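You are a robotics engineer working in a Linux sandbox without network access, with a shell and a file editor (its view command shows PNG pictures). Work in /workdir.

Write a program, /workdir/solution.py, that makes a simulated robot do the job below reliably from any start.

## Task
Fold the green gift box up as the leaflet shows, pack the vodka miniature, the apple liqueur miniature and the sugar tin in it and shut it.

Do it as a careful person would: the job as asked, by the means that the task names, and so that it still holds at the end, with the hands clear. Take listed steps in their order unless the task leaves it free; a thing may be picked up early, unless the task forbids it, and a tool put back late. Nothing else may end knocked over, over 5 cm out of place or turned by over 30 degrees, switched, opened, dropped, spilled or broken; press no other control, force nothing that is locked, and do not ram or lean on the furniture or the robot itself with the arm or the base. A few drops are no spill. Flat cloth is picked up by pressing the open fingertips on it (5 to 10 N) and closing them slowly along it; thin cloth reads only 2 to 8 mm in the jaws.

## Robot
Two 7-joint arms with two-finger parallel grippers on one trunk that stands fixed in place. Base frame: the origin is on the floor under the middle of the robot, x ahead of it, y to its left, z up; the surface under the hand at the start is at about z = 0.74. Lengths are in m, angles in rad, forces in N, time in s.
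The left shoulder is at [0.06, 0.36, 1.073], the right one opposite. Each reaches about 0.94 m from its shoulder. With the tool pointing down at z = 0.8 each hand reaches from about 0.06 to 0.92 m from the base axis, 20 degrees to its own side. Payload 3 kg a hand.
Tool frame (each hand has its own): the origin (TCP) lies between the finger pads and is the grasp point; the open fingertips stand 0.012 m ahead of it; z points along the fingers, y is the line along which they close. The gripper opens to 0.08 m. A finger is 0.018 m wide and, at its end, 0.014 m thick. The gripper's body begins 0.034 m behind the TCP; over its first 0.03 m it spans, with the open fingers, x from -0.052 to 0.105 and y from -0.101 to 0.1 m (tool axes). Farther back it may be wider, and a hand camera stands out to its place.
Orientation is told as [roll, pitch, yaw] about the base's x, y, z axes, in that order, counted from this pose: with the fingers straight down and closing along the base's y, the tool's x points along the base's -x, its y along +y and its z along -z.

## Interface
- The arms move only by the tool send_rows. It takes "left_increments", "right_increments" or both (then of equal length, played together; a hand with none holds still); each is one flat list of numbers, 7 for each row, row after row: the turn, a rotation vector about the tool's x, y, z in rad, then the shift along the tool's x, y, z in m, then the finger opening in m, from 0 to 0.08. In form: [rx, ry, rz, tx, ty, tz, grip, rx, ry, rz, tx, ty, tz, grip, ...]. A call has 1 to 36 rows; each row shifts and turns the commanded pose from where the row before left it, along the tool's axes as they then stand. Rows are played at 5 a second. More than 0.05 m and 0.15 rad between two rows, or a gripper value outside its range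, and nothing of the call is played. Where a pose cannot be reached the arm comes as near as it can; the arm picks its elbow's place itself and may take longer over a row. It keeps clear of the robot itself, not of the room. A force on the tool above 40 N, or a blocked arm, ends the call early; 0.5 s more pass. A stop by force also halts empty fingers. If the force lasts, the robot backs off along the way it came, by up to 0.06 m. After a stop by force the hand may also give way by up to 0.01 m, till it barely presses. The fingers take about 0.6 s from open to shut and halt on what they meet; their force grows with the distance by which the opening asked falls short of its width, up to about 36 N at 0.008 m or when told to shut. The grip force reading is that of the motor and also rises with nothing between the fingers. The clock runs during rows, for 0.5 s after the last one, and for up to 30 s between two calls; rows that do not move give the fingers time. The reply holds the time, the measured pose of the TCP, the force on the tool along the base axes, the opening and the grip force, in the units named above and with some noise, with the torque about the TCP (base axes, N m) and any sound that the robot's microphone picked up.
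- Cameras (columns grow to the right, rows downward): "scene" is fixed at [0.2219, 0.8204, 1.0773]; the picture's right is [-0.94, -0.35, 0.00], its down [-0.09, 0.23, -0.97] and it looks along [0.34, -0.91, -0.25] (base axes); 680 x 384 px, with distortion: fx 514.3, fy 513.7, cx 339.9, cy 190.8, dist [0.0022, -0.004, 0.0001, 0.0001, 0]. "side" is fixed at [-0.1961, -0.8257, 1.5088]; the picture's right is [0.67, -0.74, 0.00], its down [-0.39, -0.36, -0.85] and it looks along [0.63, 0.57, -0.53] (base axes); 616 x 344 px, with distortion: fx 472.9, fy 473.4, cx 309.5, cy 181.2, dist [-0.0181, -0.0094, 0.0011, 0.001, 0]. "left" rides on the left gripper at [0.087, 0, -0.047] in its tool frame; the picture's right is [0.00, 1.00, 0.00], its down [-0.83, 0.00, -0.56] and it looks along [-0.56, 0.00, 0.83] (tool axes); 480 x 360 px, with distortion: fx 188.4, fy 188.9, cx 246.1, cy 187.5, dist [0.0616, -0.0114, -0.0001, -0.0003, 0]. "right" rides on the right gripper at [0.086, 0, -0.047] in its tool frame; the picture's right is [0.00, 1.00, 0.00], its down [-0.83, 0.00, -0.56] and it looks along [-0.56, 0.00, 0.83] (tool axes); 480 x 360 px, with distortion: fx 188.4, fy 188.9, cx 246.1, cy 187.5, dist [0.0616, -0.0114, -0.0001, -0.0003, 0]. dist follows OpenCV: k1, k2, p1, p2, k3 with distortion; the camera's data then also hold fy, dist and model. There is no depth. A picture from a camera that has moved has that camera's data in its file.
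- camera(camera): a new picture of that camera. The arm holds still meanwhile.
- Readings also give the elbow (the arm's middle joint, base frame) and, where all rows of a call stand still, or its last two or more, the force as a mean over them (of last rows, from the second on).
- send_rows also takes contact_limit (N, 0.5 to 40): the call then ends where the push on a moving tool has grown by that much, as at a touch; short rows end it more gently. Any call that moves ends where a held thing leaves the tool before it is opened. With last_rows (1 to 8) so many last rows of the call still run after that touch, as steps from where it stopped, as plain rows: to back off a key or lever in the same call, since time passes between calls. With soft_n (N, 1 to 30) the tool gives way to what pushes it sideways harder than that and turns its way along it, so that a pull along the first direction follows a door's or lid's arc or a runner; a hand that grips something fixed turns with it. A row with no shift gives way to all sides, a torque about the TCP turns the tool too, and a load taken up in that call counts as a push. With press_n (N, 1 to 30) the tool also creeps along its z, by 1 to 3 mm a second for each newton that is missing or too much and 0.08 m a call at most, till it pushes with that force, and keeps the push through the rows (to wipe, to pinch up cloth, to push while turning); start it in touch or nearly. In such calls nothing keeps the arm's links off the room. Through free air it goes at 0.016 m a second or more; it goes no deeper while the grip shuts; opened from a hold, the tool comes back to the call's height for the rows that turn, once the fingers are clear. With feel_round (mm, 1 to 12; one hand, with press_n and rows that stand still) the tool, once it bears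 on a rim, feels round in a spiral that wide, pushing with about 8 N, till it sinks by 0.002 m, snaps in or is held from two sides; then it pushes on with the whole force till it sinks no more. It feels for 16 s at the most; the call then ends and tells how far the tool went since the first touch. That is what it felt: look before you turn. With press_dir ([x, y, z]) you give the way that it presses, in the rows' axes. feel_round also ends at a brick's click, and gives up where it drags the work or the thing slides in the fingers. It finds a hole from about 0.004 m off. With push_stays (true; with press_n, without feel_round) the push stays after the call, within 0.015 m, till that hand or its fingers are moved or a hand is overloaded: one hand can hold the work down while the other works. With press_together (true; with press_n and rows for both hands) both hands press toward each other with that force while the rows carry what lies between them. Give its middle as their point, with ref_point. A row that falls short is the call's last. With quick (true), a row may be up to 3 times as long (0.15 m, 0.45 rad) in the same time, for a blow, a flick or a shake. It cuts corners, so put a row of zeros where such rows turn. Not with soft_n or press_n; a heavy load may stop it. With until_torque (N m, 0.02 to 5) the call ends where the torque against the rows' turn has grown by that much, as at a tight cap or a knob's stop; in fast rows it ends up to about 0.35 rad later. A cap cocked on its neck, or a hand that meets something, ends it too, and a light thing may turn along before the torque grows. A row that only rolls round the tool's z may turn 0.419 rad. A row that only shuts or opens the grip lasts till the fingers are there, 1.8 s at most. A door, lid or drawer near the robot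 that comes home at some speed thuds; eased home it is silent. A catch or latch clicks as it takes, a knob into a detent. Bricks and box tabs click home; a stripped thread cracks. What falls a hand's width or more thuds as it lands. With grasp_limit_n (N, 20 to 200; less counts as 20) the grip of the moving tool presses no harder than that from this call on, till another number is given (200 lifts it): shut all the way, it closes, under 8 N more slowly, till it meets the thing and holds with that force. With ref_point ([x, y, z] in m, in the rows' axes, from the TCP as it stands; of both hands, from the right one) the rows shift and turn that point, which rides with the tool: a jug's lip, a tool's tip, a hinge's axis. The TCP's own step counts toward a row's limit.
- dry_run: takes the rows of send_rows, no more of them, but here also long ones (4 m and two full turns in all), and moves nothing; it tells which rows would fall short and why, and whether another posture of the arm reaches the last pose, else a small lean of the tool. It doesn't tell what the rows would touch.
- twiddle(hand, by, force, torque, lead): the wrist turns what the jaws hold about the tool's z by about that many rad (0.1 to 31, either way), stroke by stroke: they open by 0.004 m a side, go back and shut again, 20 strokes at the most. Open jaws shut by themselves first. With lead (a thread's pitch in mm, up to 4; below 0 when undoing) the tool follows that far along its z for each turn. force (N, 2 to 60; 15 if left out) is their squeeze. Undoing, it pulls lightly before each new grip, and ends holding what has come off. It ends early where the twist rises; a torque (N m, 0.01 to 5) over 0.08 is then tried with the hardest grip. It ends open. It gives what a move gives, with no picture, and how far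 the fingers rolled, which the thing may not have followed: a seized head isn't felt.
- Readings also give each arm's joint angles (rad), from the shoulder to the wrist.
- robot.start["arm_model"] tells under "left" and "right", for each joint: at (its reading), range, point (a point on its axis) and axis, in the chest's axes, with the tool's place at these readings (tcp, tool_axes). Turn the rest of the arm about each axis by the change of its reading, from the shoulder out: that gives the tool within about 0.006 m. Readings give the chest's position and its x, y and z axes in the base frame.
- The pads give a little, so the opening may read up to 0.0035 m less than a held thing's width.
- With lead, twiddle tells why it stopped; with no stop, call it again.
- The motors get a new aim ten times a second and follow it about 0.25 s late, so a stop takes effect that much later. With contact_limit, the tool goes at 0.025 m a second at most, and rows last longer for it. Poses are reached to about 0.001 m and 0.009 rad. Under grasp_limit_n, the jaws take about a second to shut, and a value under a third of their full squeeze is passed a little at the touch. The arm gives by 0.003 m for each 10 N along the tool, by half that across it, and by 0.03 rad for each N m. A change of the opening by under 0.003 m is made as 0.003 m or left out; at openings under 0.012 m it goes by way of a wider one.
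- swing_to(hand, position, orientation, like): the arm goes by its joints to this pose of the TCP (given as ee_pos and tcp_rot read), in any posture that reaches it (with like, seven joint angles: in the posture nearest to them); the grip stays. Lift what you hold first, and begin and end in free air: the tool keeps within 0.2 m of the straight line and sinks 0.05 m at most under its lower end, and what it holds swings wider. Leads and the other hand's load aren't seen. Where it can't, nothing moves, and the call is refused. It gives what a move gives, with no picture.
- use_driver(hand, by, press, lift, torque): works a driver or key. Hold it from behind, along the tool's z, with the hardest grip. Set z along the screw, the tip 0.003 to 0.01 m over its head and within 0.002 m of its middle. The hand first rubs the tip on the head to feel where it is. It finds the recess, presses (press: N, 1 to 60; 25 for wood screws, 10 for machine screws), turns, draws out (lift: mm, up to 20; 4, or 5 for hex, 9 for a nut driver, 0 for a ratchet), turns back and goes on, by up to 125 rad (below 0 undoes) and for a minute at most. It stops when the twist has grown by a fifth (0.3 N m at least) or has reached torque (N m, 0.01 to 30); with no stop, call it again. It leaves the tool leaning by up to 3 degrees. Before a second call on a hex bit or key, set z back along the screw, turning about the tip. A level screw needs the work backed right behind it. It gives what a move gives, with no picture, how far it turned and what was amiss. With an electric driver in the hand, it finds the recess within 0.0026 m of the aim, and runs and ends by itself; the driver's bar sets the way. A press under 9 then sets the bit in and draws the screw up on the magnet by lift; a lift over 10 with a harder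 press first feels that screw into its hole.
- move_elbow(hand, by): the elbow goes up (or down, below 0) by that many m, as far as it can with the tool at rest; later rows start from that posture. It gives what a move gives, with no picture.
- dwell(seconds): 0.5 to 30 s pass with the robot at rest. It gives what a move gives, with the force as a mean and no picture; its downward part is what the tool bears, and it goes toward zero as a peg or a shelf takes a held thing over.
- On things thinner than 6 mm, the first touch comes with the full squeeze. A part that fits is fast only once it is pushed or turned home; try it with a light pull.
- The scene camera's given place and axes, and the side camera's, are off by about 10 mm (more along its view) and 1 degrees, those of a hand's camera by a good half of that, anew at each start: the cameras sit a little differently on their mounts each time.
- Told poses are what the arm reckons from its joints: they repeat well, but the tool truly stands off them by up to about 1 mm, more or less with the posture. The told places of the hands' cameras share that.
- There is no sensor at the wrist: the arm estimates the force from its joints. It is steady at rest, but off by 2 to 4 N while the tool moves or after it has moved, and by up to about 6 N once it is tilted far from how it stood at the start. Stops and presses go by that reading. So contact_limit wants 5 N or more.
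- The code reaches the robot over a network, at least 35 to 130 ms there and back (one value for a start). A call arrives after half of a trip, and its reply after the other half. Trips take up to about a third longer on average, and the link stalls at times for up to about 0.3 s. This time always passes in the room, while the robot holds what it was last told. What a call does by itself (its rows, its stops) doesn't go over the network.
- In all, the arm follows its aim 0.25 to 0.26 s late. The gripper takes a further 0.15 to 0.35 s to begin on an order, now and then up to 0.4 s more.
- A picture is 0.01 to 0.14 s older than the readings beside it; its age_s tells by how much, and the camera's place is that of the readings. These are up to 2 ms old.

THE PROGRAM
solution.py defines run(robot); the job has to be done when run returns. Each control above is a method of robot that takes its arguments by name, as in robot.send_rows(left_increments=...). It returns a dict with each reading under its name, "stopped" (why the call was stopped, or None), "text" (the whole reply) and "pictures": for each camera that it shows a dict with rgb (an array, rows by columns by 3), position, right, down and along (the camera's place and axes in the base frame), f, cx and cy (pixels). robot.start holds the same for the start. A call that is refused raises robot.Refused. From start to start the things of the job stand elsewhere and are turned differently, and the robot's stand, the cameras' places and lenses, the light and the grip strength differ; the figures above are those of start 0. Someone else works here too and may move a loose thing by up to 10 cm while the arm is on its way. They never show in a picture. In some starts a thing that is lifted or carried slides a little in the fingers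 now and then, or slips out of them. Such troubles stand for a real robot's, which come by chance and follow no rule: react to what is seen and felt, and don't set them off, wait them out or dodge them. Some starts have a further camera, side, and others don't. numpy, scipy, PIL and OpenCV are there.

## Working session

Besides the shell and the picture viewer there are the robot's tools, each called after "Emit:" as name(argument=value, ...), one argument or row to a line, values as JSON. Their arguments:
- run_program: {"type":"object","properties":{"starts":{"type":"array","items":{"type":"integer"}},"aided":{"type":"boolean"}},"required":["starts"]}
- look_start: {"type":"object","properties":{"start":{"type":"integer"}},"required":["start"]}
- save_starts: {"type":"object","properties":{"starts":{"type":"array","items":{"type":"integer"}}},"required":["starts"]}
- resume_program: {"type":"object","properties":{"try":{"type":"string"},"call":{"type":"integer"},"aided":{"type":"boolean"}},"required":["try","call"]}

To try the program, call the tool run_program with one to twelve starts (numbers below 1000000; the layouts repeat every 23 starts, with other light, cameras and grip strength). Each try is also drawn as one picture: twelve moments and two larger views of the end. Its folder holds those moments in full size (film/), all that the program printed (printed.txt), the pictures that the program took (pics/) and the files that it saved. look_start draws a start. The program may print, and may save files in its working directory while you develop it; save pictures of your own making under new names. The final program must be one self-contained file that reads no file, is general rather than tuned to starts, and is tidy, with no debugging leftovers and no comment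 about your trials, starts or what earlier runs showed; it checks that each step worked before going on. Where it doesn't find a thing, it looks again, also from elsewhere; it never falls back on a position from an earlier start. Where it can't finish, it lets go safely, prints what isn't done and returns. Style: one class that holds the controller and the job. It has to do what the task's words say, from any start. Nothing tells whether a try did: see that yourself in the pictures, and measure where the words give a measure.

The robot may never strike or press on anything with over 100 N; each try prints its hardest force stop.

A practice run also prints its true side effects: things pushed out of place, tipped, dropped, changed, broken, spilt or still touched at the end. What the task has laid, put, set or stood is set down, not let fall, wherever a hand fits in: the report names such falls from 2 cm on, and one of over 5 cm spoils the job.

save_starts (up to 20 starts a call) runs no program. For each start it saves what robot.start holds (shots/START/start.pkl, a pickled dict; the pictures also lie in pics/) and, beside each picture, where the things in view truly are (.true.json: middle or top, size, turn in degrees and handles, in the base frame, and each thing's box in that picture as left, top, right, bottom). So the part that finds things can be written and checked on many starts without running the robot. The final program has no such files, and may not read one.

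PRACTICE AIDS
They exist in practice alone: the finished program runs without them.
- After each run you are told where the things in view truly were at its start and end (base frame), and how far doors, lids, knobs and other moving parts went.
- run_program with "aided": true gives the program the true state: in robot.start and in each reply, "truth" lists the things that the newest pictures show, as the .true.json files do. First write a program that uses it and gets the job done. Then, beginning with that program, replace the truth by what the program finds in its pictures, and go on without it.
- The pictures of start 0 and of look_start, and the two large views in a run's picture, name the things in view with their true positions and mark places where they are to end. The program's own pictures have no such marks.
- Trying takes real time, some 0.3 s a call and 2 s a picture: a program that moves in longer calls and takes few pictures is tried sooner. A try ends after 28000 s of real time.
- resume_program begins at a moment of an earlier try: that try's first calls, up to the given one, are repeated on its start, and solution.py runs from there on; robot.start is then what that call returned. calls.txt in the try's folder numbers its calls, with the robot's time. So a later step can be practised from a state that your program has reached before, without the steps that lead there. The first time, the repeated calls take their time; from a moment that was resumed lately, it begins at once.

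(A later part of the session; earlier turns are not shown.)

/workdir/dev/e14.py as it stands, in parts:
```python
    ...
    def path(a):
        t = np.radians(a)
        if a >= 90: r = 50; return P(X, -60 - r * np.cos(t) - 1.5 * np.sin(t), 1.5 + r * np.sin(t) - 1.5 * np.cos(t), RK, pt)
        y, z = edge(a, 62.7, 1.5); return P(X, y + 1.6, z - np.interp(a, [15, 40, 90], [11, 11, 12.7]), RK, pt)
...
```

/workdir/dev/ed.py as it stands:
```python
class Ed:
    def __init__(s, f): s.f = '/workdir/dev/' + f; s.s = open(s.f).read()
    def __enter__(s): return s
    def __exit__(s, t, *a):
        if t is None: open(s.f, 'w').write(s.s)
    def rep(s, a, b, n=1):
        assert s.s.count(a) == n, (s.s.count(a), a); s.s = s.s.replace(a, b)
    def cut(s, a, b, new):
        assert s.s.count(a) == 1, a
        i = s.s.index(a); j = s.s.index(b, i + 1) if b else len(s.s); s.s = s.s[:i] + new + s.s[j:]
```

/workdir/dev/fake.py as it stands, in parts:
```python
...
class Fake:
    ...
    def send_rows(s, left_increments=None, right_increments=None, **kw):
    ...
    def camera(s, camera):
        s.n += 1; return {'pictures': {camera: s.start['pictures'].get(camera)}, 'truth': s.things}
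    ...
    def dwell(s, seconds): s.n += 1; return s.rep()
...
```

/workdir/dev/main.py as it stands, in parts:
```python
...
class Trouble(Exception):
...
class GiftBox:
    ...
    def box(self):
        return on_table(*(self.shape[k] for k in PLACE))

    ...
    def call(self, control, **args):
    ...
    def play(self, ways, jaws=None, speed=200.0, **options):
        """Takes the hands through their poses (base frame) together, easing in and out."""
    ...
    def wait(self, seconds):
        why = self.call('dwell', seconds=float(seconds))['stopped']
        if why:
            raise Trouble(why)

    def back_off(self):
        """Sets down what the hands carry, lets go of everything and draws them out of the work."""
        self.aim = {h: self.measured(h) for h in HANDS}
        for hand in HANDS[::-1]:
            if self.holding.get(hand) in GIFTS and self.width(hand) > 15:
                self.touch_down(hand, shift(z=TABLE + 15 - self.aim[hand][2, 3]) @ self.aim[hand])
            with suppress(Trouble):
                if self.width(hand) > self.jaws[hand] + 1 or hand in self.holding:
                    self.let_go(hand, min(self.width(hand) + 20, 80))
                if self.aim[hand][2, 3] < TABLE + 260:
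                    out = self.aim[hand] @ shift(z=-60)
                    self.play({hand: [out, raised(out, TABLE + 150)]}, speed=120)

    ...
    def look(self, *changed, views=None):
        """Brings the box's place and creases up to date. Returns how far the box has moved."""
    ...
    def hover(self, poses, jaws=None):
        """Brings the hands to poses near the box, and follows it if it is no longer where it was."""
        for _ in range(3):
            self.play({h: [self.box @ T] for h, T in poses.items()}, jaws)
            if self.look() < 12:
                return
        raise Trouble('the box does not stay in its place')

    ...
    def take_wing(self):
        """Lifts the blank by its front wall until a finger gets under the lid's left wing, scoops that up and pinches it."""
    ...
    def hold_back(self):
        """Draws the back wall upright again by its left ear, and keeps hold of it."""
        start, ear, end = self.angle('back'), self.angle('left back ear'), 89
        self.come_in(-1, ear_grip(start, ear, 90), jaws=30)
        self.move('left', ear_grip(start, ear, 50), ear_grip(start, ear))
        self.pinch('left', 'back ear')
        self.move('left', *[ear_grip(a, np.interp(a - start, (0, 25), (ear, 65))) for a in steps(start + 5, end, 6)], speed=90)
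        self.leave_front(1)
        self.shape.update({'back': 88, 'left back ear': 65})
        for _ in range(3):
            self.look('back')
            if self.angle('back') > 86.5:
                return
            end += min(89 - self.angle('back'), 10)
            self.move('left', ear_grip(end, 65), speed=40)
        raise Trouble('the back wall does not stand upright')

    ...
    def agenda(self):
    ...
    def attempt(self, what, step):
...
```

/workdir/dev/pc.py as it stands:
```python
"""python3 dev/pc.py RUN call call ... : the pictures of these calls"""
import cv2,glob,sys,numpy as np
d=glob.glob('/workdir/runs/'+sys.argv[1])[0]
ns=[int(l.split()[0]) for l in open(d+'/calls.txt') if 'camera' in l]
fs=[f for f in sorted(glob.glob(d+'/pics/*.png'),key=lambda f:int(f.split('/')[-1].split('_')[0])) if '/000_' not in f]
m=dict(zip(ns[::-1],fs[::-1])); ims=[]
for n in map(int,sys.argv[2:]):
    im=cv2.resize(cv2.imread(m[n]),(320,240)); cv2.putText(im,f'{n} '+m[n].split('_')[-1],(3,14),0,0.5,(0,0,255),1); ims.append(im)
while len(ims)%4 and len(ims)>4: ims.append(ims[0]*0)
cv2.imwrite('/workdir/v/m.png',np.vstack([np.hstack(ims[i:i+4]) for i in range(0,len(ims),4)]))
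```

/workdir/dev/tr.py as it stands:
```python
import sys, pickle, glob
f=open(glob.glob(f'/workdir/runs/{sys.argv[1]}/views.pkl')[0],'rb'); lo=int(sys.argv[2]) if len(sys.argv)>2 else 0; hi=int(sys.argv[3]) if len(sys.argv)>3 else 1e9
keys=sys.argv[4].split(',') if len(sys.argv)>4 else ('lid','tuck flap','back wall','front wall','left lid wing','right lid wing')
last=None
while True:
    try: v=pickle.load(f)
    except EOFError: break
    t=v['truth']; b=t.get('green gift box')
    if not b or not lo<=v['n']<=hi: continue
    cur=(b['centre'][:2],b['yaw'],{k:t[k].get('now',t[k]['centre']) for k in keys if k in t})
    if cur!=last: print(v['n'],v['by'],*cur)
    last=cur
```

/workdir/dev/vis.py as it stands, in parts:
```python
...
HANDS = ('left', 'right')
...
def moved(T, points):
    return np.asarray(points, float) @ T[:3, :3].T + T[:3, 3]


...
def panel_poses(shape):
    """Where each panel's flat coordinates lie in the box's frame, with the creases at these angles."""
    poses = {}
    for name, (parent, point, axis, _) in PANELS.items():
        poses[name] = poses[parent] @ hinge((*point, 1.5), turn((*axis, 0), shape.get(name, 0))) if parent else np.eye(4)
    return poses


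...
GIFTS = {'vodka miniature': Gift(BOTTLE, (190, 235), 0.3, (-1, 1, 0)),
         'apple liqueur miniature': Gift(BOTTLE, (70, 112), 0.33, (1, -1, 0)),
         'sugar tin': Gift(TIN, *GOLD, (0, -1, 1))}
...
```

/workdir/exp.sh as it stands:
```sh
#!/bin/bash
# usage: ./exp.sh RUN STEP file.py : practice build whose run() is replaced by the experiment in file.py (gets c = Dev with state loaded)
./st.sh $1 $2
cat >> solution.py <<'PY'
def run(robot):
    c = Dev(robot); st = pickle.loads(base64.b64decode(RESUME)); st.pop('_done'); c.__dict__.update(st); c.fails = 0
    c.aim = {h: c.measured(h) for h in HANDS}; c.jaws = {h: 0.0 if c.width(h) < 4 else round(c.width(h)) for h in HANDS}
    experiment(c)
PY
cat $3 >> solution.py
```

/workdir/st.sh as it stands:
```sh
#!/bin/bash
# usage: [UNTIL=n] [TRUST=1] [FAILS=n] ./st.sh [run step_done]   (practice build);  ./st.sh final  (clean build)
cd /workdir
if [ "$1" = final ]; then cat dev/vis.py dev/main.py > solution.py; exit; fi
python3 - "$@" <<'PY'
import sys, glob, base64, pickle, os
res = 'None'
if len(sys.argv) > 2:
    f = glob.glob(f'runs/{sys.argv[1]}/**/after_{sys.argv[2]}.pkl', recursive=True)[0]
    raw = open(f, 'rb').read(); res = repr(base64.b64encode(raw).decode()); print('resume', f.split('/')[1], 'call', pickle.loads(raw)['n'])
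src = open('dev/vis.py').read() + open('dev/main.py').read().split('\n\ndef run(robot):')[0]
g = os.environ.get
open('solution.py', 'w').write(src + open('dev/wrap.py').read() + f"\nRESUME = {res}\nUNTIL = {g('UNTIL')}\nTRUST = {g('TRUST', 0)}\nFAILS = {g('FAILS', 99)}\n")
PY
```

View /workdir/runs/092_start406/film.png

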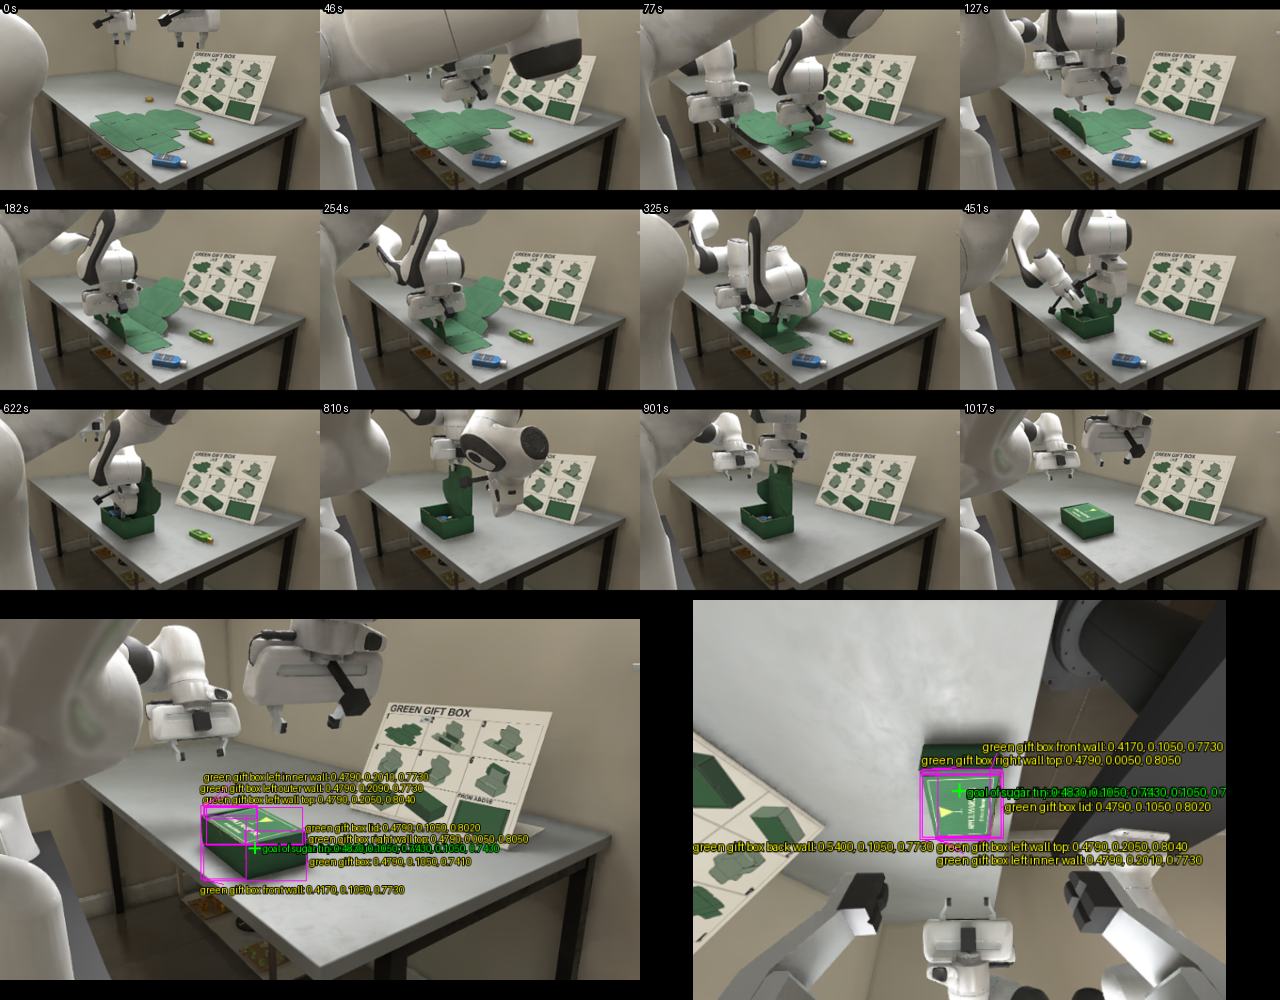

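```bash
cd /workdir && python3 dev/pc.py 092_start407 346 354 361 362 && cat > solution.py <<'E'
def run(robot):
    s = robot.start
    print(s['text'][:900])
    def show(r):
        t = r.get('truth'); t = t.get('things', t) if isinstance(t, dict) else t
        print([(x['name'], x['centre'], x.get('tilt')) for x in t or [] if 'vodka' in x['name']], r['right_ee_pos'], r['right_grip_width'])
    show(robot.camera(camera='right')); show(robot.camera(camera='scene'))
    for _ in range(3):
        r = robot.dwell(seconds=0.5); print(r['clock'], r['right_grip_width'], r['stopped'])
    show(robot.camera(camera='right'))
E
```

```text
(no output)
```

Emit:
resume_program(
  try="092_start406",
  call=274,
  aided=true,
)

```text
start 406: the program crashed; ended at 580 s after 1 calls; force stops 0; side effects: none; picture: runs/093_start406/film.png
truly, at the start (base frame, m): green gift box middle [0.491, 0.072, 0.741], turned -87.0 degrees; vodka miniature middle [0.456, -0.221, 0.75], turned -141.0 degrees; green gift box inside top [0.495, 0.072, 0.743], turned -87.0 degrees; apple liqueur miniature middle [0.648, -0.145, 0.75], turned 180.0 degrees; sugar tin middle [0.75, 0.375, 0.749], turned 60.0 degrees; green gift box left outer wall middle [0.483, 0.206, 0.741], turned to 0.0 degrees (shut 90.0, open 0.0); green gift box left wall top middle [0.481, 0.241, 0.741], turned to 0.0 degrees (shut 90.0, open 0.0); green gift box left back ear middle [0.575, 0.204, 0.741], turned to 0.0 degrees (shut 90.0, open 0.0); green gift box left inner wall middle [0.478, 0.275, 0.741], turned to 0.0 degrees (shut 90.0, open 0.0); green gift box right inner wall middle [0.503, -0.132, 0.741], turned to 0.0 degrees (shut 90.0, open 0.0); green gift box right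 back ear middle [0.59, -0.05, 0.741], turned to 0.0 degrees (shut 90.0, open 0.0); green gift box right wall top middle [0.501, -0.098, 0.741], turned to 0.0 degrees (shut 90.0, open 0.0); green gift box right outer wall middle [0.499, -0.063, 0.741], turned to 0.0 degrees (shut 90.0, open 0.0); green gift box left front ear middle [0.392, 0.193, 0.741], turned to -0.0 degrees (shut 90.0, open 0.0); green gift box back wall middle [0.584, 0.077, 0.741], turned to -0.0 degrees (shut 90.0, open 0.0); green gift box right lid wing middle [0.683, -0.032, 0.741], turned to 0.0 degrees (shut 90.0, open 0.0)
truly, at the end (base frame, m): green gift box middle [0.48, 0.104, 0.741], turned -89.0 degrees; vodka miniature middle [0.473, -0.126, 0.75], turned -64.0 degrees; green gift box inside top [0.484, 0.104, 0.743], turned -89.0 degrees; apple liqueur miniature middle [0.648, -0.145, 0.75], turned 180.0 degrees; sugar tin middle [0.75, 0.375, 0.749], turned 60.0 degrees; green gift box right wall top middle [0.481, 0.004, 0.805], turned to 88.5 degrees (shut 90.0, open 0.0); green gift box right lid wing middle [0.544, -0.011, 0.865], turned to 0.1 degrees (shut 90.0, open 0.0); green gift box right outer wall middle [0.481, 0.001, 0.773], turned to 89.6 degrees (shut 90.0, open 0.0); green gift box right front ear middle [0.447, 0.004, 0.772], turned to 89.5 degrees (shut 90.0, open 0.0); green gift box right inner wall middle [0.481, 0.008, 0.774], turned to 90.8 degrees (shut 90.0, open 0.0); green gift box right back ear middle [0.515, 0.004, 0.772], turned to 89.5 degrees (shut 90.0, open 0.0); green gift box lid middle [0.543, 0.105, 0.864], turned to -0.6 degrees (shut 90.0, open 0.0); green gift box front wall middle [0.418, 0.104, 0.773], turned to 90.0 degrees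 (shut 90.0, open 0.0); green gift box back wall middle [0.542, 0.105, 0.773], turned to 89.4 degrees (shut 90.0, open 0.0); green gift box tuck flap middle [0.545, 0.105, 0.952], turned to 0.0 degrees (shut 90.0, open 0.0); green gift box left wall top middle [0.479, 0.204, 0.804], turned to 90.9 degrees (shut 90.0, open 0.0)
truly, parts that move: green gift box left outer wall turns from 90 (shut) to 0 (open) degrees: 0 at the start, 0 to 90.4 on the way, 89.6 at the end; green gift box left wall top turns from 90 (shut) to 0 (open) degrees: 0 at the start, 0 to 99 on the way, 90.9 at the end; green gift box left back ear turns from 90 (shut) to 0 (open) degrees: 0 at the start, 0 to 146.3 on the way, 89.5 at the end; green gift box left inner wall turns from 90 (shut) to 0 (open) degrees: 0 at the start, 0 to 115.8 on the way, 88.5 at the end; green gift box right inner wall turns from 90 (shut) to 0 (open) degrees: 0 at the start, 0 to 114.7 on the way, 90.8 at the end; green gift box right back ear turns from 90 (shut) to 0 (open) degrees: 0 at the start, 0 to 146.1 on the way, 89.5 at the end; green gift box right wall top turns from 90 (shut) to 0 (open) degrees: 0 at the start, 0 to 99.3 on the way, 88.5 at the end; green gift box right outer wall turns from 90 (shut) to 0 (open) degrees: 0 at the start, 0 to 90.4 on the way, 89.6 at the end
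clock: 580.3
left_ee_pos: [0.5003, 0.5239, 1.0702]
left_tcp_rot: [0.0, 0.0, -1.051]
left_ft_force: [0.6, 0.2, 0.3]
left_torque: [-0.18, -0.07, -0.08]
left_grip_width: 0.08
left_gripper_force: 0.0
left_joint angles: [-1.869, 1.25, 1.962, 2.227, -1.079, 1.663, -0.604]
left_elbow: [0.048, 0.659, 1.2031]
right_ee_pos: [0.4669, -0.1225, 0.8423]
right_tcp_rot: [0.0, -0.004, 0.005]
right_ft_force: [1.0, 2.0, 0.8]
right_torque: [-0.25, 0.0, -0.08]
right_grip_width: 0.0316
right_gripper_force: 0.0
right_joint angles: [-0.646, 0.511, 1.082, 2.438, -0.843, 0.618, 1.112]
right_elbow: [0.2542, -0.415, 1.3299]
right joints allow a turn about the tool's z of: [1.396, -4.887]
chest position: [0.0002, 0.0002, 1.073]
chest axes: [[1.0, 0.0, 0.0], [0.0, 1.0, -0.0001], [0.0, 0.0001, 1.0]]
stopped in row 17 (right hand): the held thing left the tool; the commanded pose is now the measured one
Traceback (most recent call last):
  File "solution.py", line 7, in run
    show(robot.camera(camera='right')); show(robot.camera(camera='scene'))
    ~~~~^^^^^^^^^^^^^^^^^^^^^^^^^^^^^^
  File "solution.py", line 6, in show
    print([(x['name'], x['centre'], x.get('tilt')) for x in t or [] if 'vodka' in x['name']], r['right_ee_pos'], r['right_grip_width'])
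                                                                                              ~^^^^^^^^^^^^^^^^
KeyError: 'right_ee_pos'
```

View /workdir/v/m.png

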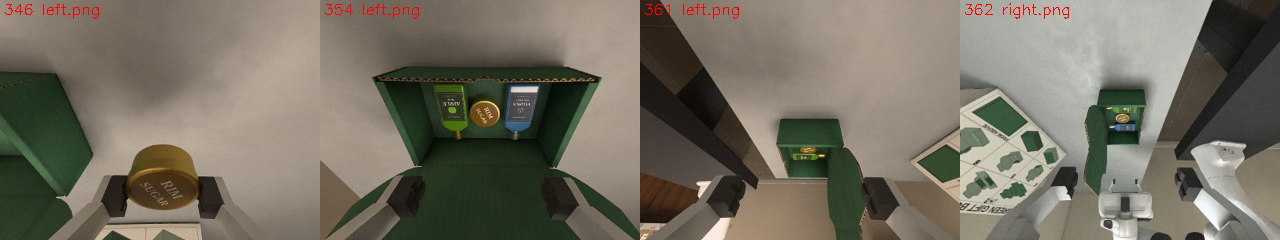

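```bash
cd /workdir && cat > solution.py <<'E'
def run(robot):
    for _ in range(3):
        r = robot.dwell(seconds=0.5); print(r['clock'], r['right_grip_width'], r['right_gripper_force'], r['stopped'])
    r = robot.send_rows(right_increments=[0,0,0,0,0,0.005,0.0]*17, contact_limit=12.0)
    print(r['clock'], r['right_ee_pos'], r['right_ft_force'], r['stopped'])
E
```

```text
(no output)
```

Emit:
resume_program(
  try="092_start406",
  call=274,
  aided=true,
)

```text
start 406: the program ran to its end; ended at 585 s after 4 calls; force stops 0; side effects: none; picture: runs/094_start406/film.png
truly, at the start (base frame, m): green gift box middle [0.491, 0.072, 0.741], turned -87.0 degrees; vodka miniature middle [0.456, -0.221, 0.75], turned -141.0 degrees; green gift box inside top [0.495, 0.072, 0.743], turned -87.0 degrees; apple liqueur miniature middle [0.648, -0.145, 0.75], turned 180.0 degrees; sugar tin middle [0.75, 0.375, 0.749], turned 60.0 degrees; green gift box left outer wall middle [0.483, 0.206, 0.741], turned to 0.0 degrees (shut 90.0, open 0.0); green gift box left wall top middle [0.481, 0.241, 0.741], turned to 0.0 degrees (shut 90.0, open 0.0); green gift box left back ear middle [0.575, 0.204, 0.741], turned to 0.0 degrees (shut 90.0, open 0.0); green gift box left inner wall middle [0.478, 0.275, 0.741], turned to 0.0 degrees (shut 90.0, open 0.0); green gift box right inner wall middle [0.503, -0.132, 0.741], turned to 0.0 degrees (shut 90.0, open 0.0); green gift box right back ear middle [0.59, -0.05, 0.741], turned to 0.0 degrees (shut 90.0, open 0.0); green gift box right wall top middle [0.501, -0.098, 0.741], turned to 0.0 degrees (shut 90.0, open 0.0); green gift box right outer wall middle [0.499, -0.063, 0.741],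 turned to 0.0 degrees (shut 90.0, open 0.0); green gift box left front ear middle [0.392, 0.193, 0.741], turned to -0.0 degrees (shut 90.0, open 0.0); green gift box back wall middle [0.584, 0.077, 0.741], turned to -0.0 degrees (shut 90.0, open 0.0); green gift box right lid wing middle [0.683, -0.032, 0.741], turned to 0.0 degrees (shut 90.0, open 0.0)
truly, at the end (base frame, m): green gift box middle [0.48, 0.104, 0.741], turned -89.0 degrees; vodka miniature middle [0.476, -0.167, 0.75], turned -94.0 degrees; green gift box inside top [0.484, 0.104, 0.743], turned -89.0 degrees; apple liqueur miniature middle [0.648, -0.145, 0.75], turned 180.0 degrees; sugar tin middle [0.75, 0.375, 0.749], turned 60.0 degrees; green gift box right outer wall middle [0.481, 0.001, 0.773], turned to 89.6 degrees (shut 90.0, open 0.0); green gift box right wall top middle [0.481, 0.004, 0.805], turned to 88.5 degrees (shut 90.0, open 0.0); green gift box right inner wall middle [0.481, 0.008, 0.774], turned to 90.8 degrees (shut 90.0, open 0.0); green gift box right lid wing middle [0.544, -0.011, 0.865], turned to 0.1 degrees (shut 90.0, open 0.0); green gift box front wall middle [0.418, 0.104, 0.773], turned to 90.0 degrees (shut 90.0, open 0.0); green gift box back wall middle [0.542, 0.105, 0.773], turned to 89.4 degrees (shut 90.0, open 0.0); green gift box lid middle [0.543, 0.105, 0.864], turned to -0.6 degrees (shut 90.0, open 0.0); green gift box tuck flap middle [0.545, 0.105, 0.952], turned to 0.0 degrees (shut 90.0, open 0.0); green gift box left inner wall middle [0.479, 0.201, 0.773], turned to 88.5 degrees (shut 90.0, open 0.0); green gift box left lid wing middle [0.542, 0.22, 0.865], turned to 1.3 degrees (shut 90.0, open 0.0); green gift box left wall top middle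 [0.479, 0.204, 0.804], turned to 90.9 degrees (shut 90.0, open 0.0)
truly, parts that move: green gift box left outer wall turns from 90 (shut) to 0 (open) degrees: 0 at the start, 0 to 0 on the way, 0 at the end; green gift box left wall top turns from 90 (shut) to 0 (open) degrees: 0 at the start, 0 to 90.9 on the way, 90.9 at the end; green gift box left back ear turns from 90 (shut) to 0 (open) degrees: 0 at the start, 0 to 0 on the way, 0 at the end; green gift box left inner wall turns from 90 (shut) to 0 (open) degrees: 0 at the start, 0 to 88.5 on the way, 88.5 at the end; green gift box right inner wall turns from 90 (shut) to 0 (open) degrees: 0 at the start, 0 to 90.8 on the way, 90.8 at the end; green gift box right back ear turns from 90 (shut) to 0 (open) degrees: 0 at the start, 0 to 0 on the way, 0 at the end; green gift box right wall top turns from 90 (shut) to 0 (open) degrees: 0 at the start, 0 to 88.5 on the way, 88.5 at the end; green gift box right outer wall turns from 90 (shut) to 0 (open) degrees: 0 at the start, 0 to 89.6 on the way, 89.6 at the end
580.8 0.0 24.2 None
581.8 0.0 24.2 None
582.9 0.0 24.4 None
584.9 [0.4667, -0.1675, 0.7716] [1.0, 1.4, -0.1] stopped in row 7 (right hand): the force on the tool changed by as much as was asked; the commanded pose now lies on the row's line, as far along as the tool got
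```

```bash
cd /workdir && python3 - <<'E'
import sys; sys.path.insert(0,'dev')
from ed import Ed
with Ed('main.py') as e:
    e.rep('''draws them out of the work."""
        self.aim =''','''draws them out of the work."""
        if any(name in GIFTS for name in self.holding.values()):
            self.call('dwell', seconds=1.0)  # jaws that have lost a gift take a moment to shut
        self.aim =''')
E
cat > dev/w3.py <<'E'
def experiment(c):
    move, count = c.move, {}
    def lose(hand):
        c.play({hand: [c.aim[hand]]}, {hand: 14}); c.wait(1); raise Trouble(f'(practice) lost by the {hand} hand')
    def patched(hand, *way, **k):
        by = traceback.extract_stack()[-2].name; key = (c.setbacks, by); count[key] = count.get(key, 0) + 1
        if (*key, count[key]) == (2, 'fold_back', 1):
            move(hand, *way[:3], **k); lose('left')
        if (*key, count[key]) == (1, 'fold_back', 1): lose('right')
        move(hand, *way, **k)
        if (*key, count[key]) == (0, 'take_wing', 3): lose('right')
    c.move = patched
    for i, (what, step) in list(enumerate(c.agenda()))[3:8]:
        log('==', i, what)
        if not c.attempt(what, step): print('GAVE UP', what); break
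        c.move = move
E
./exp.sh 091_start320 2 dev/w3.py
```

```text
resume 091_start320 call 58
```

Emit:
resume_program(
  try="091_start320",
  call=58,
  aided=true,
)

```text
start 320: the program ran to its end; ended at 372 s after 147 calls; force stops 0; side effects: none; picture: runs/095_start320/film.png
truly, at the start (base frame, m): green gift box middle [0.533, -0.091, 0.741], turned -124.0 degrees; vodka miniature middle [0.319, -0.316, 0.75], turned -153.0 degrees; green gift box inside top [0.536, -0.093, 0.743], turned -124.0 degrees; apple liqueur miniature middle [0.455, -0.368, 0.75], turned 140.0 degrees; sugar tin middle [0.716, 0.215, 0.749], turned 1.0 degrees; green gift box left front ear middle [0.529, 0.066, 0.741], turned to -0.0 degrees (shut 90.0, open 0.0); green gift box left wall top middle [0.629, 0.049, 0.741], turned to 0.0 degrees (shut 90.0, open 0.0); green gift box left inner wall middle [0.648, 0.078, 0.741], turned to 0.0 degrees (shut 90.0, open 0.0); green gift box left outer wall middle [0.609, 0.02, 0.741], turned to 0.0 degrees (shut 90.0, open 0.0); green gift box right lid wing middle [0.621, -0.291, 0.741], turned to 0.0 degrees (shut 90.0, open 0.0); green gift box front wall middle [0.457, -0.039, 0.741], turned to 0.0 degrees (shut 90.0, open 0.0); green gift box right back ear middle [0.537, -0.248, 0.741], turned to 0.0 degrees (shut 90.0, open 0.0); green gift box left back ear middle [0.681, -0.038, 0.741], turned to 0.0 degrees (shut 90.0, open 0.0); green gift box right inner wall middle [0.418, -0.259, 0.741], turned to 0.0 degrees (shut 90.0, open 0.0); green gift box right wall top middle [0.437, -0.231, 0.741], turned to 0.0 degrees (shut 90.0, open 0.0); green gift box lid middle [0.685, -0.195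, 0.741], turned to -0.0 degrees (shut 90.0, open 0.0)
truly, at the end (base frame, m): green gift box middle [0.364, 0.019, 0.765], turned -48.0 degrees; vodka miniature middle [0.319, -0.316, 0.75], turned -153.0 degrees; green gift box inside top [0.367, 0.022, 0.764], turned -48.0 degrees; apple liqueur miniature middle [0.455, -0.368, 0.75], turned 140.0 degrees; sugar tin middle [0.716, 0.215, 0.749], turned 1.0 degrees; green gift box front wall middle [0.323, -0.018, 0.819], turned to 71.7 degrees (shut 90.0, open 0.0); green gift box right front ear middle [0.404, -0.116, 0.818], turned to -11.5 degrees (shut 90.0, open 0.0); green gift box left front ear middle [0.233, 0.071, 0.818], turned to -14.1 degrees (shut 90.0, open 0.0); green gift box right outer wall middle [0.455, -0.081, 0.765], turned to 0.1 degrees (shut 90.0, open 0.0); green gift box right wall top middle [0.478, -0.107, 0.765], turned to 0.1 degrees (shut 90.0, open 0.0); green gift box back wall middle [0.43, 0.079, 0.742], turned to 22.1 degrees (shut 90.0, open 0.0); green gift box left outer wall middle [0.273, 0.119, 0.764], turned to -1.4 degrees (shut 90.0, open 0.0); green gift box right inner wall middle [0.501, -0.132, 0.765], turned to 0.2 degrees (shut 90.0, open 0.0); green gift box right back ear middle [0.514, -0.017, 0.742], turned to 0.2 degrees (shut 90.0, open 0.0); green gift box left inner wall middle [0.226, 0.169, 0.762], turned to 0.1 degrees (shut 90.0, open 0.0); green gift box left wall top middle [0.249, 0.144, 0.763], turned to 0.2 degrees (shut 90.0, open 0.0)
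truly, parts that move: green gift box left front ear turns from 90 (shut) to 0 (open) degrees: -0 at the start, -32.9 to -0 on the way, -14.1 at the end; green gift box left wall top turns from 90 (shut) to 0 (open) degrees: 0 at the start, 0 to 0.4 on the way, 0.2 at the end; green gift box left inner wall turns from 90 (shut) to 0 (open) degrees: 0 at the start, 0 to 0.3 on the way, 0.1 at the end; green gift box left outer wall turns from 90 (shut) to 0 (open) degrees: 0 at the start, -1.4 to 0.2 on the way, -1.4 at the end; green gift box right lid wing turns from 90 (shut) to 0 (open) degrees: 0 at the start, 0 to 0.6 on the way, 0.6 at the end; green gift box front wall turns from 90 (shut) to 0 (open) degrees: 0 at the start, 0 to 149.5 on the way, 71.7 at the end; green gift box right back ear turns from 90 (shut) to 0 (open) degrees: 0 at the start, 0 to 1.2 on the way, 0.2 at the end; green gift box left back ear turns from 90 (shut) to 0 (open) degrees: 0 at the start, 0 to 0.4 on the way, 0.2 at the end
Could not raise the back wall: (practice) lost by the right hand
  (call 84)
Could not raise the back wall: (practice) lost by the right hand
  (call 118)
Could not raise the back wall: (practice) lost by the left hand
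  (call 154)
Could not raise the back wall: a pose was out of reach
  (call 170)
Could not raise the back wall: the box is not clearly seen
  (call 189)
Could not raise the back wall: a pose was out of reach
  (call 203)
GAVE UP raise the back wall
```

```bash
cd /workdir && python3 dev/tr.py 095_start320 0 999 'back wall,lid,left lid wing,front wall' | cut -c1-150; grep -E 'back_off|LOOK|^#(8[2-4]|11[6-8]|15[0-4]|16[6-9]|170) ' runs/095_start320/log.txt | cut -c1-190 | head -60
```

```text
65 raise_back/watch/look [0.475, 0.008] -89.0 {'back wall': 0.0, 'lid': -0.0, 'left lid wing': 0.3, 'front wall': 88.7}
73 raise_back/fold_back/look [0.475, 0.008] -89.0 {'back wall': 0.0, 'lid': -0.0, 'left lid wing': 0.3, 'front wall': 89.8}
96 raise_back/watch/look [0.461, 0.002] -92.0 {'back wall': 0.0, 'lid': -0.0, 'left lid wing': 0.3, 'front wall': 89.8}
100 hold_front/hover/look [0.461, 0.002] -92.0 {'back wall': 0.1, 'lid': -0.0, 'left lid wing': 0.3, 'front wall': 77.0}
104 raise_back/fold_back/look [0.459, 0.002] -92.0 {'back wall': -0.1, 'lid': -0.0, 'left lid wing': 0.3, 'front wall': 90.1}
105 raise_back/fold_back/look [0.46, 0.002] -92.0 {'back wall': -0.1, 'lid': -0.0, 'left lid wing': 0.3, 'front wall': 90.1}
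131 raise_back/watch/look [0.423, 0.053] -68.0 {'back wall': -0.1, 'lid': -0.0, 'left lid wing': 0.9, 'front wall': 90.1}
135 hold_front/hover/look [0.423, 0.053] -68.0 {'back wall': -0.1, 'lid': -0.0, 'left lid wing': 0.9, 'front wall': 88.4}
139 raise_back/fold_back/look [0.423, 0.053] -68.0 {'back wall': -0.1, 'lid': -0.0, 'left lid wing': 0.9, 'front wall': 89.7}
180 raise_back/watch/look [0.381, 0.035] -47.0 {'back wall': -0.1, 'lid': -0.0, 'left lid wing': 0.4, 'front wall': 89.7}
184 hold_front/hover/look [0.381, 0.035] -47.0 {'back wall': 23.0, 'lid': -0.0, 'left lid wing': 0.4, 'front wall': 88.2}
188 raise_back/fold_back/look [0.378, 0.032] -47.0 {'back wall': 22.2, 'lid': -0.0, 'left lid wing': 0.4, 'front wall': 87.3}
#66 LOOK raise_back/watch/look 0.84 0.5s d=[-0.1  0.3  0. ]
#70 LOOK hold_front/hover/look 0.85 0.1s d=[-0.5  0.1 -0. ]
#74 LOOK raise_back/fold_back/look 0.86 0.1s d=[-0.7 -0.3  0. ]
#82 raise_back/fold_back/take_wing l [-105.  190.   51.] w=79.6 F=[-2  0  0] r [ 25. -61. 151.] w=2.8 F=[ 2 -1  0] 
#83 raise_back/fold_back/take_wing l [-105.  190.   51.] w=79.6 F=[-1  0  0] r [ 25. -61. 151.] w=13.8 F=[ 1 -1  0] 
#84 fold_back/take_wing/wait l [-105.  190.   51.] w=79.6 F=[-1  0  0] r [ 25. -61. 151.] w=13.8 F=[ 1 -1  0] 
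#85 back_off/back_off/let_go l [-105.  190.   51.] w=79.6 F=[-1  0  0] r [ 25. -61. 151.] w=33.8 F=[ 1 -1  0] 
#86 back_off/back_off l [-105.  190.   51.] w=79.6 F=[-1  0  0] r [ 25. -61. 212.] w=33.8 F=[0 1 1] 
#87 back_off/back_off l [-136.  190.  150.] w=79.6 F=[1 0 1] r [ 25. -61. 212.] w=33.8 F=[0 0 1] 
#97 LOOK raise_back/watch/look 0.87 0.4s d=[-0.8  0.7  0.1]
#101 LOOK hold_front/hover/look 0.88 0.1s d=[-0.9  0.2  0.1]
#105 LOOK raise_back/fold_back/look 0.87 0.1s d=[-1.   0.   0.1]
#116 fold_back/take_wing/pinch l [-121.  165.  115.] w=2.8 F=[-1  1  2] r [ 24. -60.  52.] w=2.8 F=[1 1 1] 
#117 raise_back/fold_back l [-122.  165.  115.] w=2.8 F=[-1  2  2] r [ 24. -61.  52.] w=14.0 F=[1 0 1] 
#118 raise_back/fold_back/wait l [-121.  165.  115.] w=2.8 F=[-1  2  2] r [ 24. -61.  52.] w=14.0 F=[2 0 0] 
#119 back_off/back_off/let_go l [-121.  165.  115.] w=2.8 F=[-1  2  2] r [ 24. -61.  52.] w=34.0 F=[1 0 1] 
#120 back_off/back_off l [-121.  165.  115.] w=2.8 F=[0 1 1] r [ 24. -61. 150.] w=34.0 F=[ 1 -1  1] 
#121 back_off/back_off/let_go l [-121.  165.  115.] w=22.8 F=[0 1 1] r [ 24. -61. 150.] w=34.0 F=[1 0 1] 
#122 back_off/back_off l [-181.  161.  151.] w=22.8 F=[-1  1  0] r [ 24. -61. 150.] w=34.0 F=[ 1 -1  0] 
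#132 LOOK raise_back/watch/look 0.83 1.8s d=[-0.7 -0.   0.1] B=-0.1+0.2
#136 LOOK hold_front/hover/look 0.84 0.1s d=[-0.8  0.1 -0. ]
#140 LOOK raise_back/fold_back/look 0.83 0.1s d=[-0.6 -0.3 -0.1]
#150 raise_back/fold_back/take_wing l [-121.  165.  116.] w=79.6 F=[1 1 0] r [ 25. -61.  52.] w=2.8 F=[ 1 -1  0] 
#151 fold_back/take_wing/pinch l [-122.  165.  115.] w=2.8 F=[1 1 0] r [ 25. -61.  52.] w=2.8 F=[1 0 0] 
#152 raise_back/fold_back l [-122.  106.  129.] w=2.8 F=[-1  6  4] r [ 25. -63.  51.] w=2.8 F=[ 4 -5  2] 
#153 raise_back/fold_back l [-122.  106.  129.] w=14.0 F=[3 4 2] r [ 25. -61.  51.] w=2.8 F=[ 1 -1  0] 
#154 raise_back/fold_back/wait l [-122.  106.  129.] w=14.0 F=[3 4 2] r [ 25. -62.  51.] w=2.8 F=[ 1 -1  0] 
#155 back_off/back_off/let_go l [-122.  106.  129.] w=14.0 F=[3 3 2] r [ 25. -61.  51.] w=22.8 F=[ 1  1 -2] 
#156 back_off/back_off l [-122.  106.  129.] w=13.8 F=[2 2 1] r [ 25. -62. 150.] w=22.8 F=[ 0 -1  0] 
#157 back_off/back_off/let_go l [-122.  105.  129.] w=33.8 F=[2 2 1] r [ 24. -61. 150.] w=22.8 F=[ 0 -1  0] 
#158 back_off/back_off l [-181.   97.  150.] w=33.8 F=[2 1 1] r [ 25. -61. 150.] w=22.8 F=[ 0 -1  0] 
#166 watch/come_in/swing l [-288.   16.  170.] w=33.8 F=[ 0  0 -1] r [ 25. -61. 150.] w=22.8 F=[ 0 -2 -1]  left hand out of reach, approached as far as the arm can: row 1 (row 1: joint 1, 4 
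#167 watch/come_in/swing l [-289.   15.  169.] w=33.8 F=[1 1 0] r [ 25. -61. 150.] w=22.8 F=[ 0 -2 -1]  left hand out of reach, approached as far as the arm can: row 1 (row 1: joint 1, 4 at 
#168 watch/come_in/swing l [-289.   16.  169.] w=33.8 F=[ 1  1 -1] r [ 25. -61. 150.] w=22.8 F=[ 0 -2 -1]  left hand out of reach, approached as far as the arm can: row 1 (row 1: joint 1, 4 
#169 watch/come_in/swing l [-288.   15.  169.] w=33.8 F=[0 1 0] r [ 25. -61. 150.] w=22.8 F=[ 1 -2  0]  left hand out of reach, approached as far as the arm can: row 1 (row 1: joint 1, 4 at 
#170 watch/come_in/swing l [-288.   15.  169.] w=33.8 F=[-1 -1  0] r [ 25. -61. 150.] w=22.8 F=[ 0 -2  0]  left hand out of reach, approached as far as the arm can: row 1 (row 1: joint 1, 4 
#171 back_off/back_off l [-288.   15.  169.] w=33.8 F=[-1 -1  0] r [ 25. -61. 210.] w=22.8 F=[ 0 -1  0] 
#172 back_off/back_off l [-314.   31.  221.] w=33.8 F=[0 1 0] r [ 25. -61. 210.] w=22.8 F=[ 0 -2 -1] 
#181 LOOK raise_back/watch/look 0.44 2.0s d=[-4.  -2.5 -0.1]
#185 LOOK hold_front/hover/look 0.48 0.4s d=[-4.2 -2.3 -0.2] B=23.0-23.0
#189 LOOK raise_back/fold_back/look 0.35 0.4s d=[-0.   0.2 -0. ] B=22.2-21.8
#190 back_off/back_off/let_go l [-197.  118.  170.] w=79.6 F=[-2  2  1] r [ 25. -62.  51.] w=22.6 F=[ 1 -1  0] 
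#191 back_off/back_off l [-197.  118.  170.] w=79.6 F=[-2  1  0] r [ 25. -62. 150.] w=22.6 F=[ 1 -1 -1] 
#192 back_off/back_off l [-203.  133.  228.] w=79.6 F=[ 0 -1  0] r [ 25. -62. 150.] w=22.6 F=[ 1 -1 -1] 
#204 back_off/back_off l [-286.   56.  209.] w=79.6 F=[-2 -1  1] r [ 25. -62. 210.] w=22.6 F=[ 0 -1  0] 
#205 back_off/back_off l [-280.   84.  262.] w=79.6 F=[-1  0  0] r [ 25. -62. 210.] w=22.6 F=[ 1 -1 -1] 
```

View /workdir/runs/095_start320/film.png

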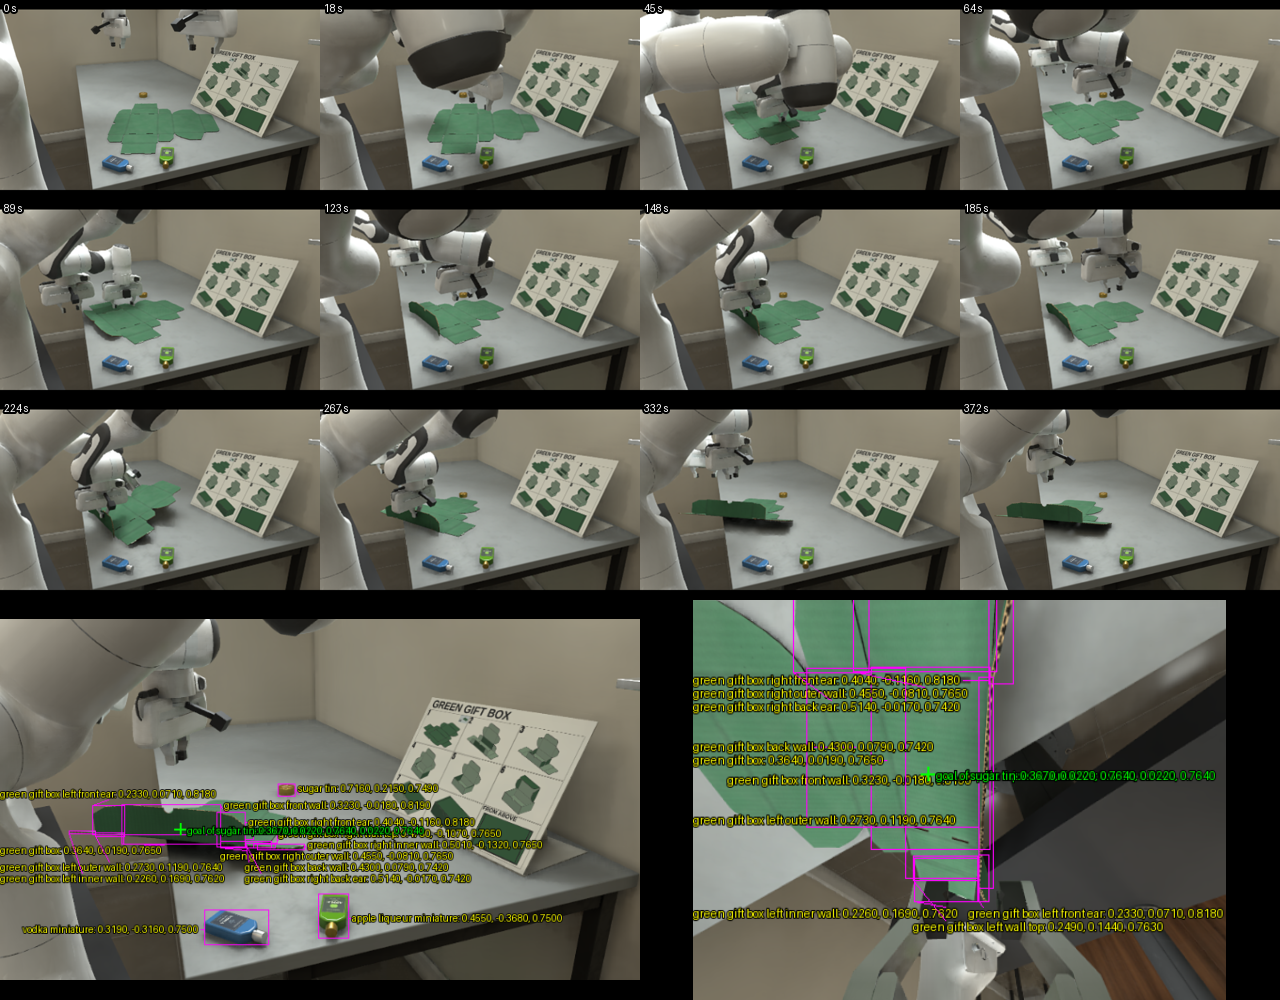

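```bash
cd /workdir && python3 - <<'E'
import sys; sys.path.insert(0,'dev')
from ed import Ed
with Ed('main.py') as e:
    e.rep("        for hand in HANDS[::-1]:\n","        for hand in sorted(HANDS[::-1], key=lambda hand: self.holding.get(hand) == 'front wall'):\n")
    e.rep('lets go of everything and draws them out of the work."""','lets go of everything and draws them out of the work, last the one that steadies the box."""')
    e.rep("""        self.look()
        self.take_wing()""","""        self.look('back')
        self.take_wing()""")
E
cat > dev/w3.py <<'E'
def experiment(c):
    move, count = c.move, {}
    def patched(hand, *way, **k):
        by = traceback.extract_stack()[-2].name; key = (c.setbacks, by); count[key] = count.get(key, 0) + 1
        if (*key, count[key]) == (1, 'fold_back', 1):
            move(hand, *way[:3], **k); raise Trouble('(practice) stopped in mid-fold')
        if (*key, count[key]) == (0, 'fold_back', 1): raise Trouble('(practice) stopped at the pinch')
        move(hand, *way, **k)
    c.move = patched
    for i, (what, step) in list(enumerate(c.agenda()))[3:8]:
        log('==', i, what)
        if not c.attempt(what, step): print('GAVE UP', what); break
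        c.move = move
E
./exp.sh 091_start320 2 dev/w3.py
python3 - <<'E'
import sys; sys.path.insert(0,'/workdir/dev')
from vis import *
import vis
names=[k for k in vars(vis) if k.isupper()]
P=vis.PANELS
def com(a):
    T=panel_poses(a); m=0; c=0
    for k,v in P.items():
        o=np.array(v[-1],float); x,y=o.T; cr=x*np.roll(y,-1)-np.roll(x,-1)*y; A=cr.sum()/2
        g=np.array([((x+np.roll(x,-1))*cr).sum(),((y+np.roll(y,-1))*cr).sum()])/6/A
        c=c+abs(A)*moved(T[k],(*g,1.5)); m+=abs(A)
    return c/m
for B in (15,22,30,37,42,47):
    out=[]
    for ears in ({}, {f'{h} {e} ear':86 for h in HANDS for e in ('front','back')}):
        g=com({'front':89,'back':B,**ears}); out.append(round(float(np.degrees(np.arctan2(61.6-g[1],g[2]))),1))
    print(B,'tilt needed to tip over',out)
E
```

```text
resume 091_start320 call 58
15 tilt needed to tip over [-9.6, -11.6]
22 tilt needed to tip over [-3.0, -4.6]
30 tilt needed to tip over [3.3, 2.0]
37 tilt needed to tip over [8.1, 7.1]
42 tilt needed to tip over [11.3, 10.5]
47 tilt needed to tip over [14.4, 13.7]
```

Emit:
resume_program(
  try="091_start320",
  call=58,
  aided=true,
)

```text
start 320: the program ran to its end; ended at 688 s after 272 calls; force stops 0; side effects: none; picture: runs/096_start320/film.png
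truly, at the start (base frame, m): green gift box middle [0.533, -0.091, 0.741], turned -124.0 degrees; vodka miniature middle [0.319, -0.316, 0.75], turned -153.0 degrees; green gift box inside top [0.536, -0.093, 0.743], turned -124.0 degrees; apple liqueur miniature middle [0.455, -0.368, 0.75], turned 140.0 degrees; sugar tin middle [0.716, 0.215, 0.749], turned 1.0 degrees; green gift box left front ear middle [0.529, 0.066, 0.741], turned to -0.0 degrees (shut 90.0, open 0.0); green gift box left wall top middle [0.629, 0.049, 0.741], turned to 0.0 degrees (shut 90.0, open 0.0); green gift box left inner wall middle [0.648, 0.078, 0.741], turned to 0.0 degrees (shut 90.0, open 0.0); green gift box left outer wall middle [0.609, 0.02, 0.741], turned to 0.0 degrees (shut 90.0, open 0.0); green gift box right lid wing middle [0.621, -0.291, 0.741], turned to 0.0 degrees (shut 90.0, open 0.0); green gift box front wall middle [0.457, -0.039, 0.741], turned to 0.0 degrees (shut 90.0, open 0.0); green gift box right back ear middle [0.537, -0.248, 0.741], turned to 0.0 degrees (shut 90.0, open 0.0); green gift box left back ear middle [0.681, -0.038, 0.741], turned to 0.0 degrees (shut 90.0, open 0.0); green gift box right inner wall middle [0.418, -0.259, 0.741], turned to 0.0 degrees (shut 90.0, open 0.0); green gift box right wall top middle [0.437, -0.231, 0.741], turned to 0.0 degrees (shut 90.0, open 0.0); green gift box lid middle [0.685, -0.195, 0.741], turned to -0.0 degrees (shut 90.0, open 0.0)
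truly, at the end (base frame, m): green gift box middle [0.463, 0.003, 0.741], turned -88.0 degrees; vodka miniature middle [0.319, -0.316, 0.75], turned -153.0 degrees; green gift box inside top [0.467, 0.003, 0.743], turned -88.0 degrees; apple liqueur miniature middle [0.455, -0.368, 0.75], turned 140.0 degrees; sugar tin middle [0.716, 0.215, 0.749], turned 1.0 degrees; green gift box left lid wing middle [0.521, 0.121, 0.865], turned to 1.2 degrees (shut 90.0, open 0.0); green gift box left wall top middle [0.459, 0.103, 0.805], turned to 88.5 degrees (shut 90.0, open 0.0); green gift box left outer wall middle [0.459, 0.106, 0.773], turned to 89.6 degrees (shut 90.0, open 0.0); green gift box left inner wall middle [0.459, 0.099, 0.774], turned to 90.8 degrees (shut 90.0, open 0.0); green gift box left front ear middle [0.425, 0.101, 0.772], turned to 89.5 degrees (shut 90.0, open 0.0); green gift box left back ear middle [0.493, 0.104, 0.772], turned to 89.5 degrees (shut 90.0, open 0.0); green gift box right lid wing middle [0.532, -0.11, 0.865], turned to -0.1 degrees (shut 90.0, open 0.0); green gift box right wall top middle [0.468, -0.097, 0.805], turned to 88.9 degrees (shut 90.0, open 0.0); green gift box lid middle [0.527, 0.006, 0.864], turned to -0.5 degrees (shut 90.0, open 0.0); green gift box right outer wall middle [0.468, -0.101, 0.773], turned to 89.6 degrees (shut 90.0, open 0.0); green gift box tuck flap middle [0.529, 0.006, 0.952], turned to -0.0 degrees (shut 90.0, open 0.0)
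truly, parts that move: green gift box left front ear turns from 90 (shut) to 0 (open) degrees: -0 at the start, -15.2 to 144.7 on the way, 89.5 at the end; green gift box left wall top turns from 90 (shut) to 0 (open) degrees: 0 at the start, -0.3 to 99.1 on the way, 88.5 at the end; green gift box left inner wall turns from 90 (shut) to 0 (open) degrees: 0 at the start, -0.4 to 117.1 on the way, 90.8 at the end; green gift box left outer wall turns from 90 (shut) to 0 (open) degrees: 0 at the start, 0 to 90.4 on the way, 89.6 at the end; green gift box right lid wing turns from 90 (shut) to 0 (open) degrees: 0 at the start, -0.1 to 0 on the way, -0.1 at the end; green gift box front wall turns from 90 (shut) to 0 (open) degrees: 0 at the start, 0 to 111.9 on the way, 90.1 at the end; green gift box right back ear turns from 90 (shut) to 0 (open) degrees: 0 at the start, 0 to 146.6 on the way, 89.5 at the end; green gift box left back ear turns from 90 (shut) to 0 (open) degrees: 0 at the start, 0 to 145.9 on the way, 89.5 at the end
Could not raise the back wall: (practice) stopped at the pinch
  (call 85)
Could not raise the back wall: (practice) stopped in mid-fold
  (call 119)
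```

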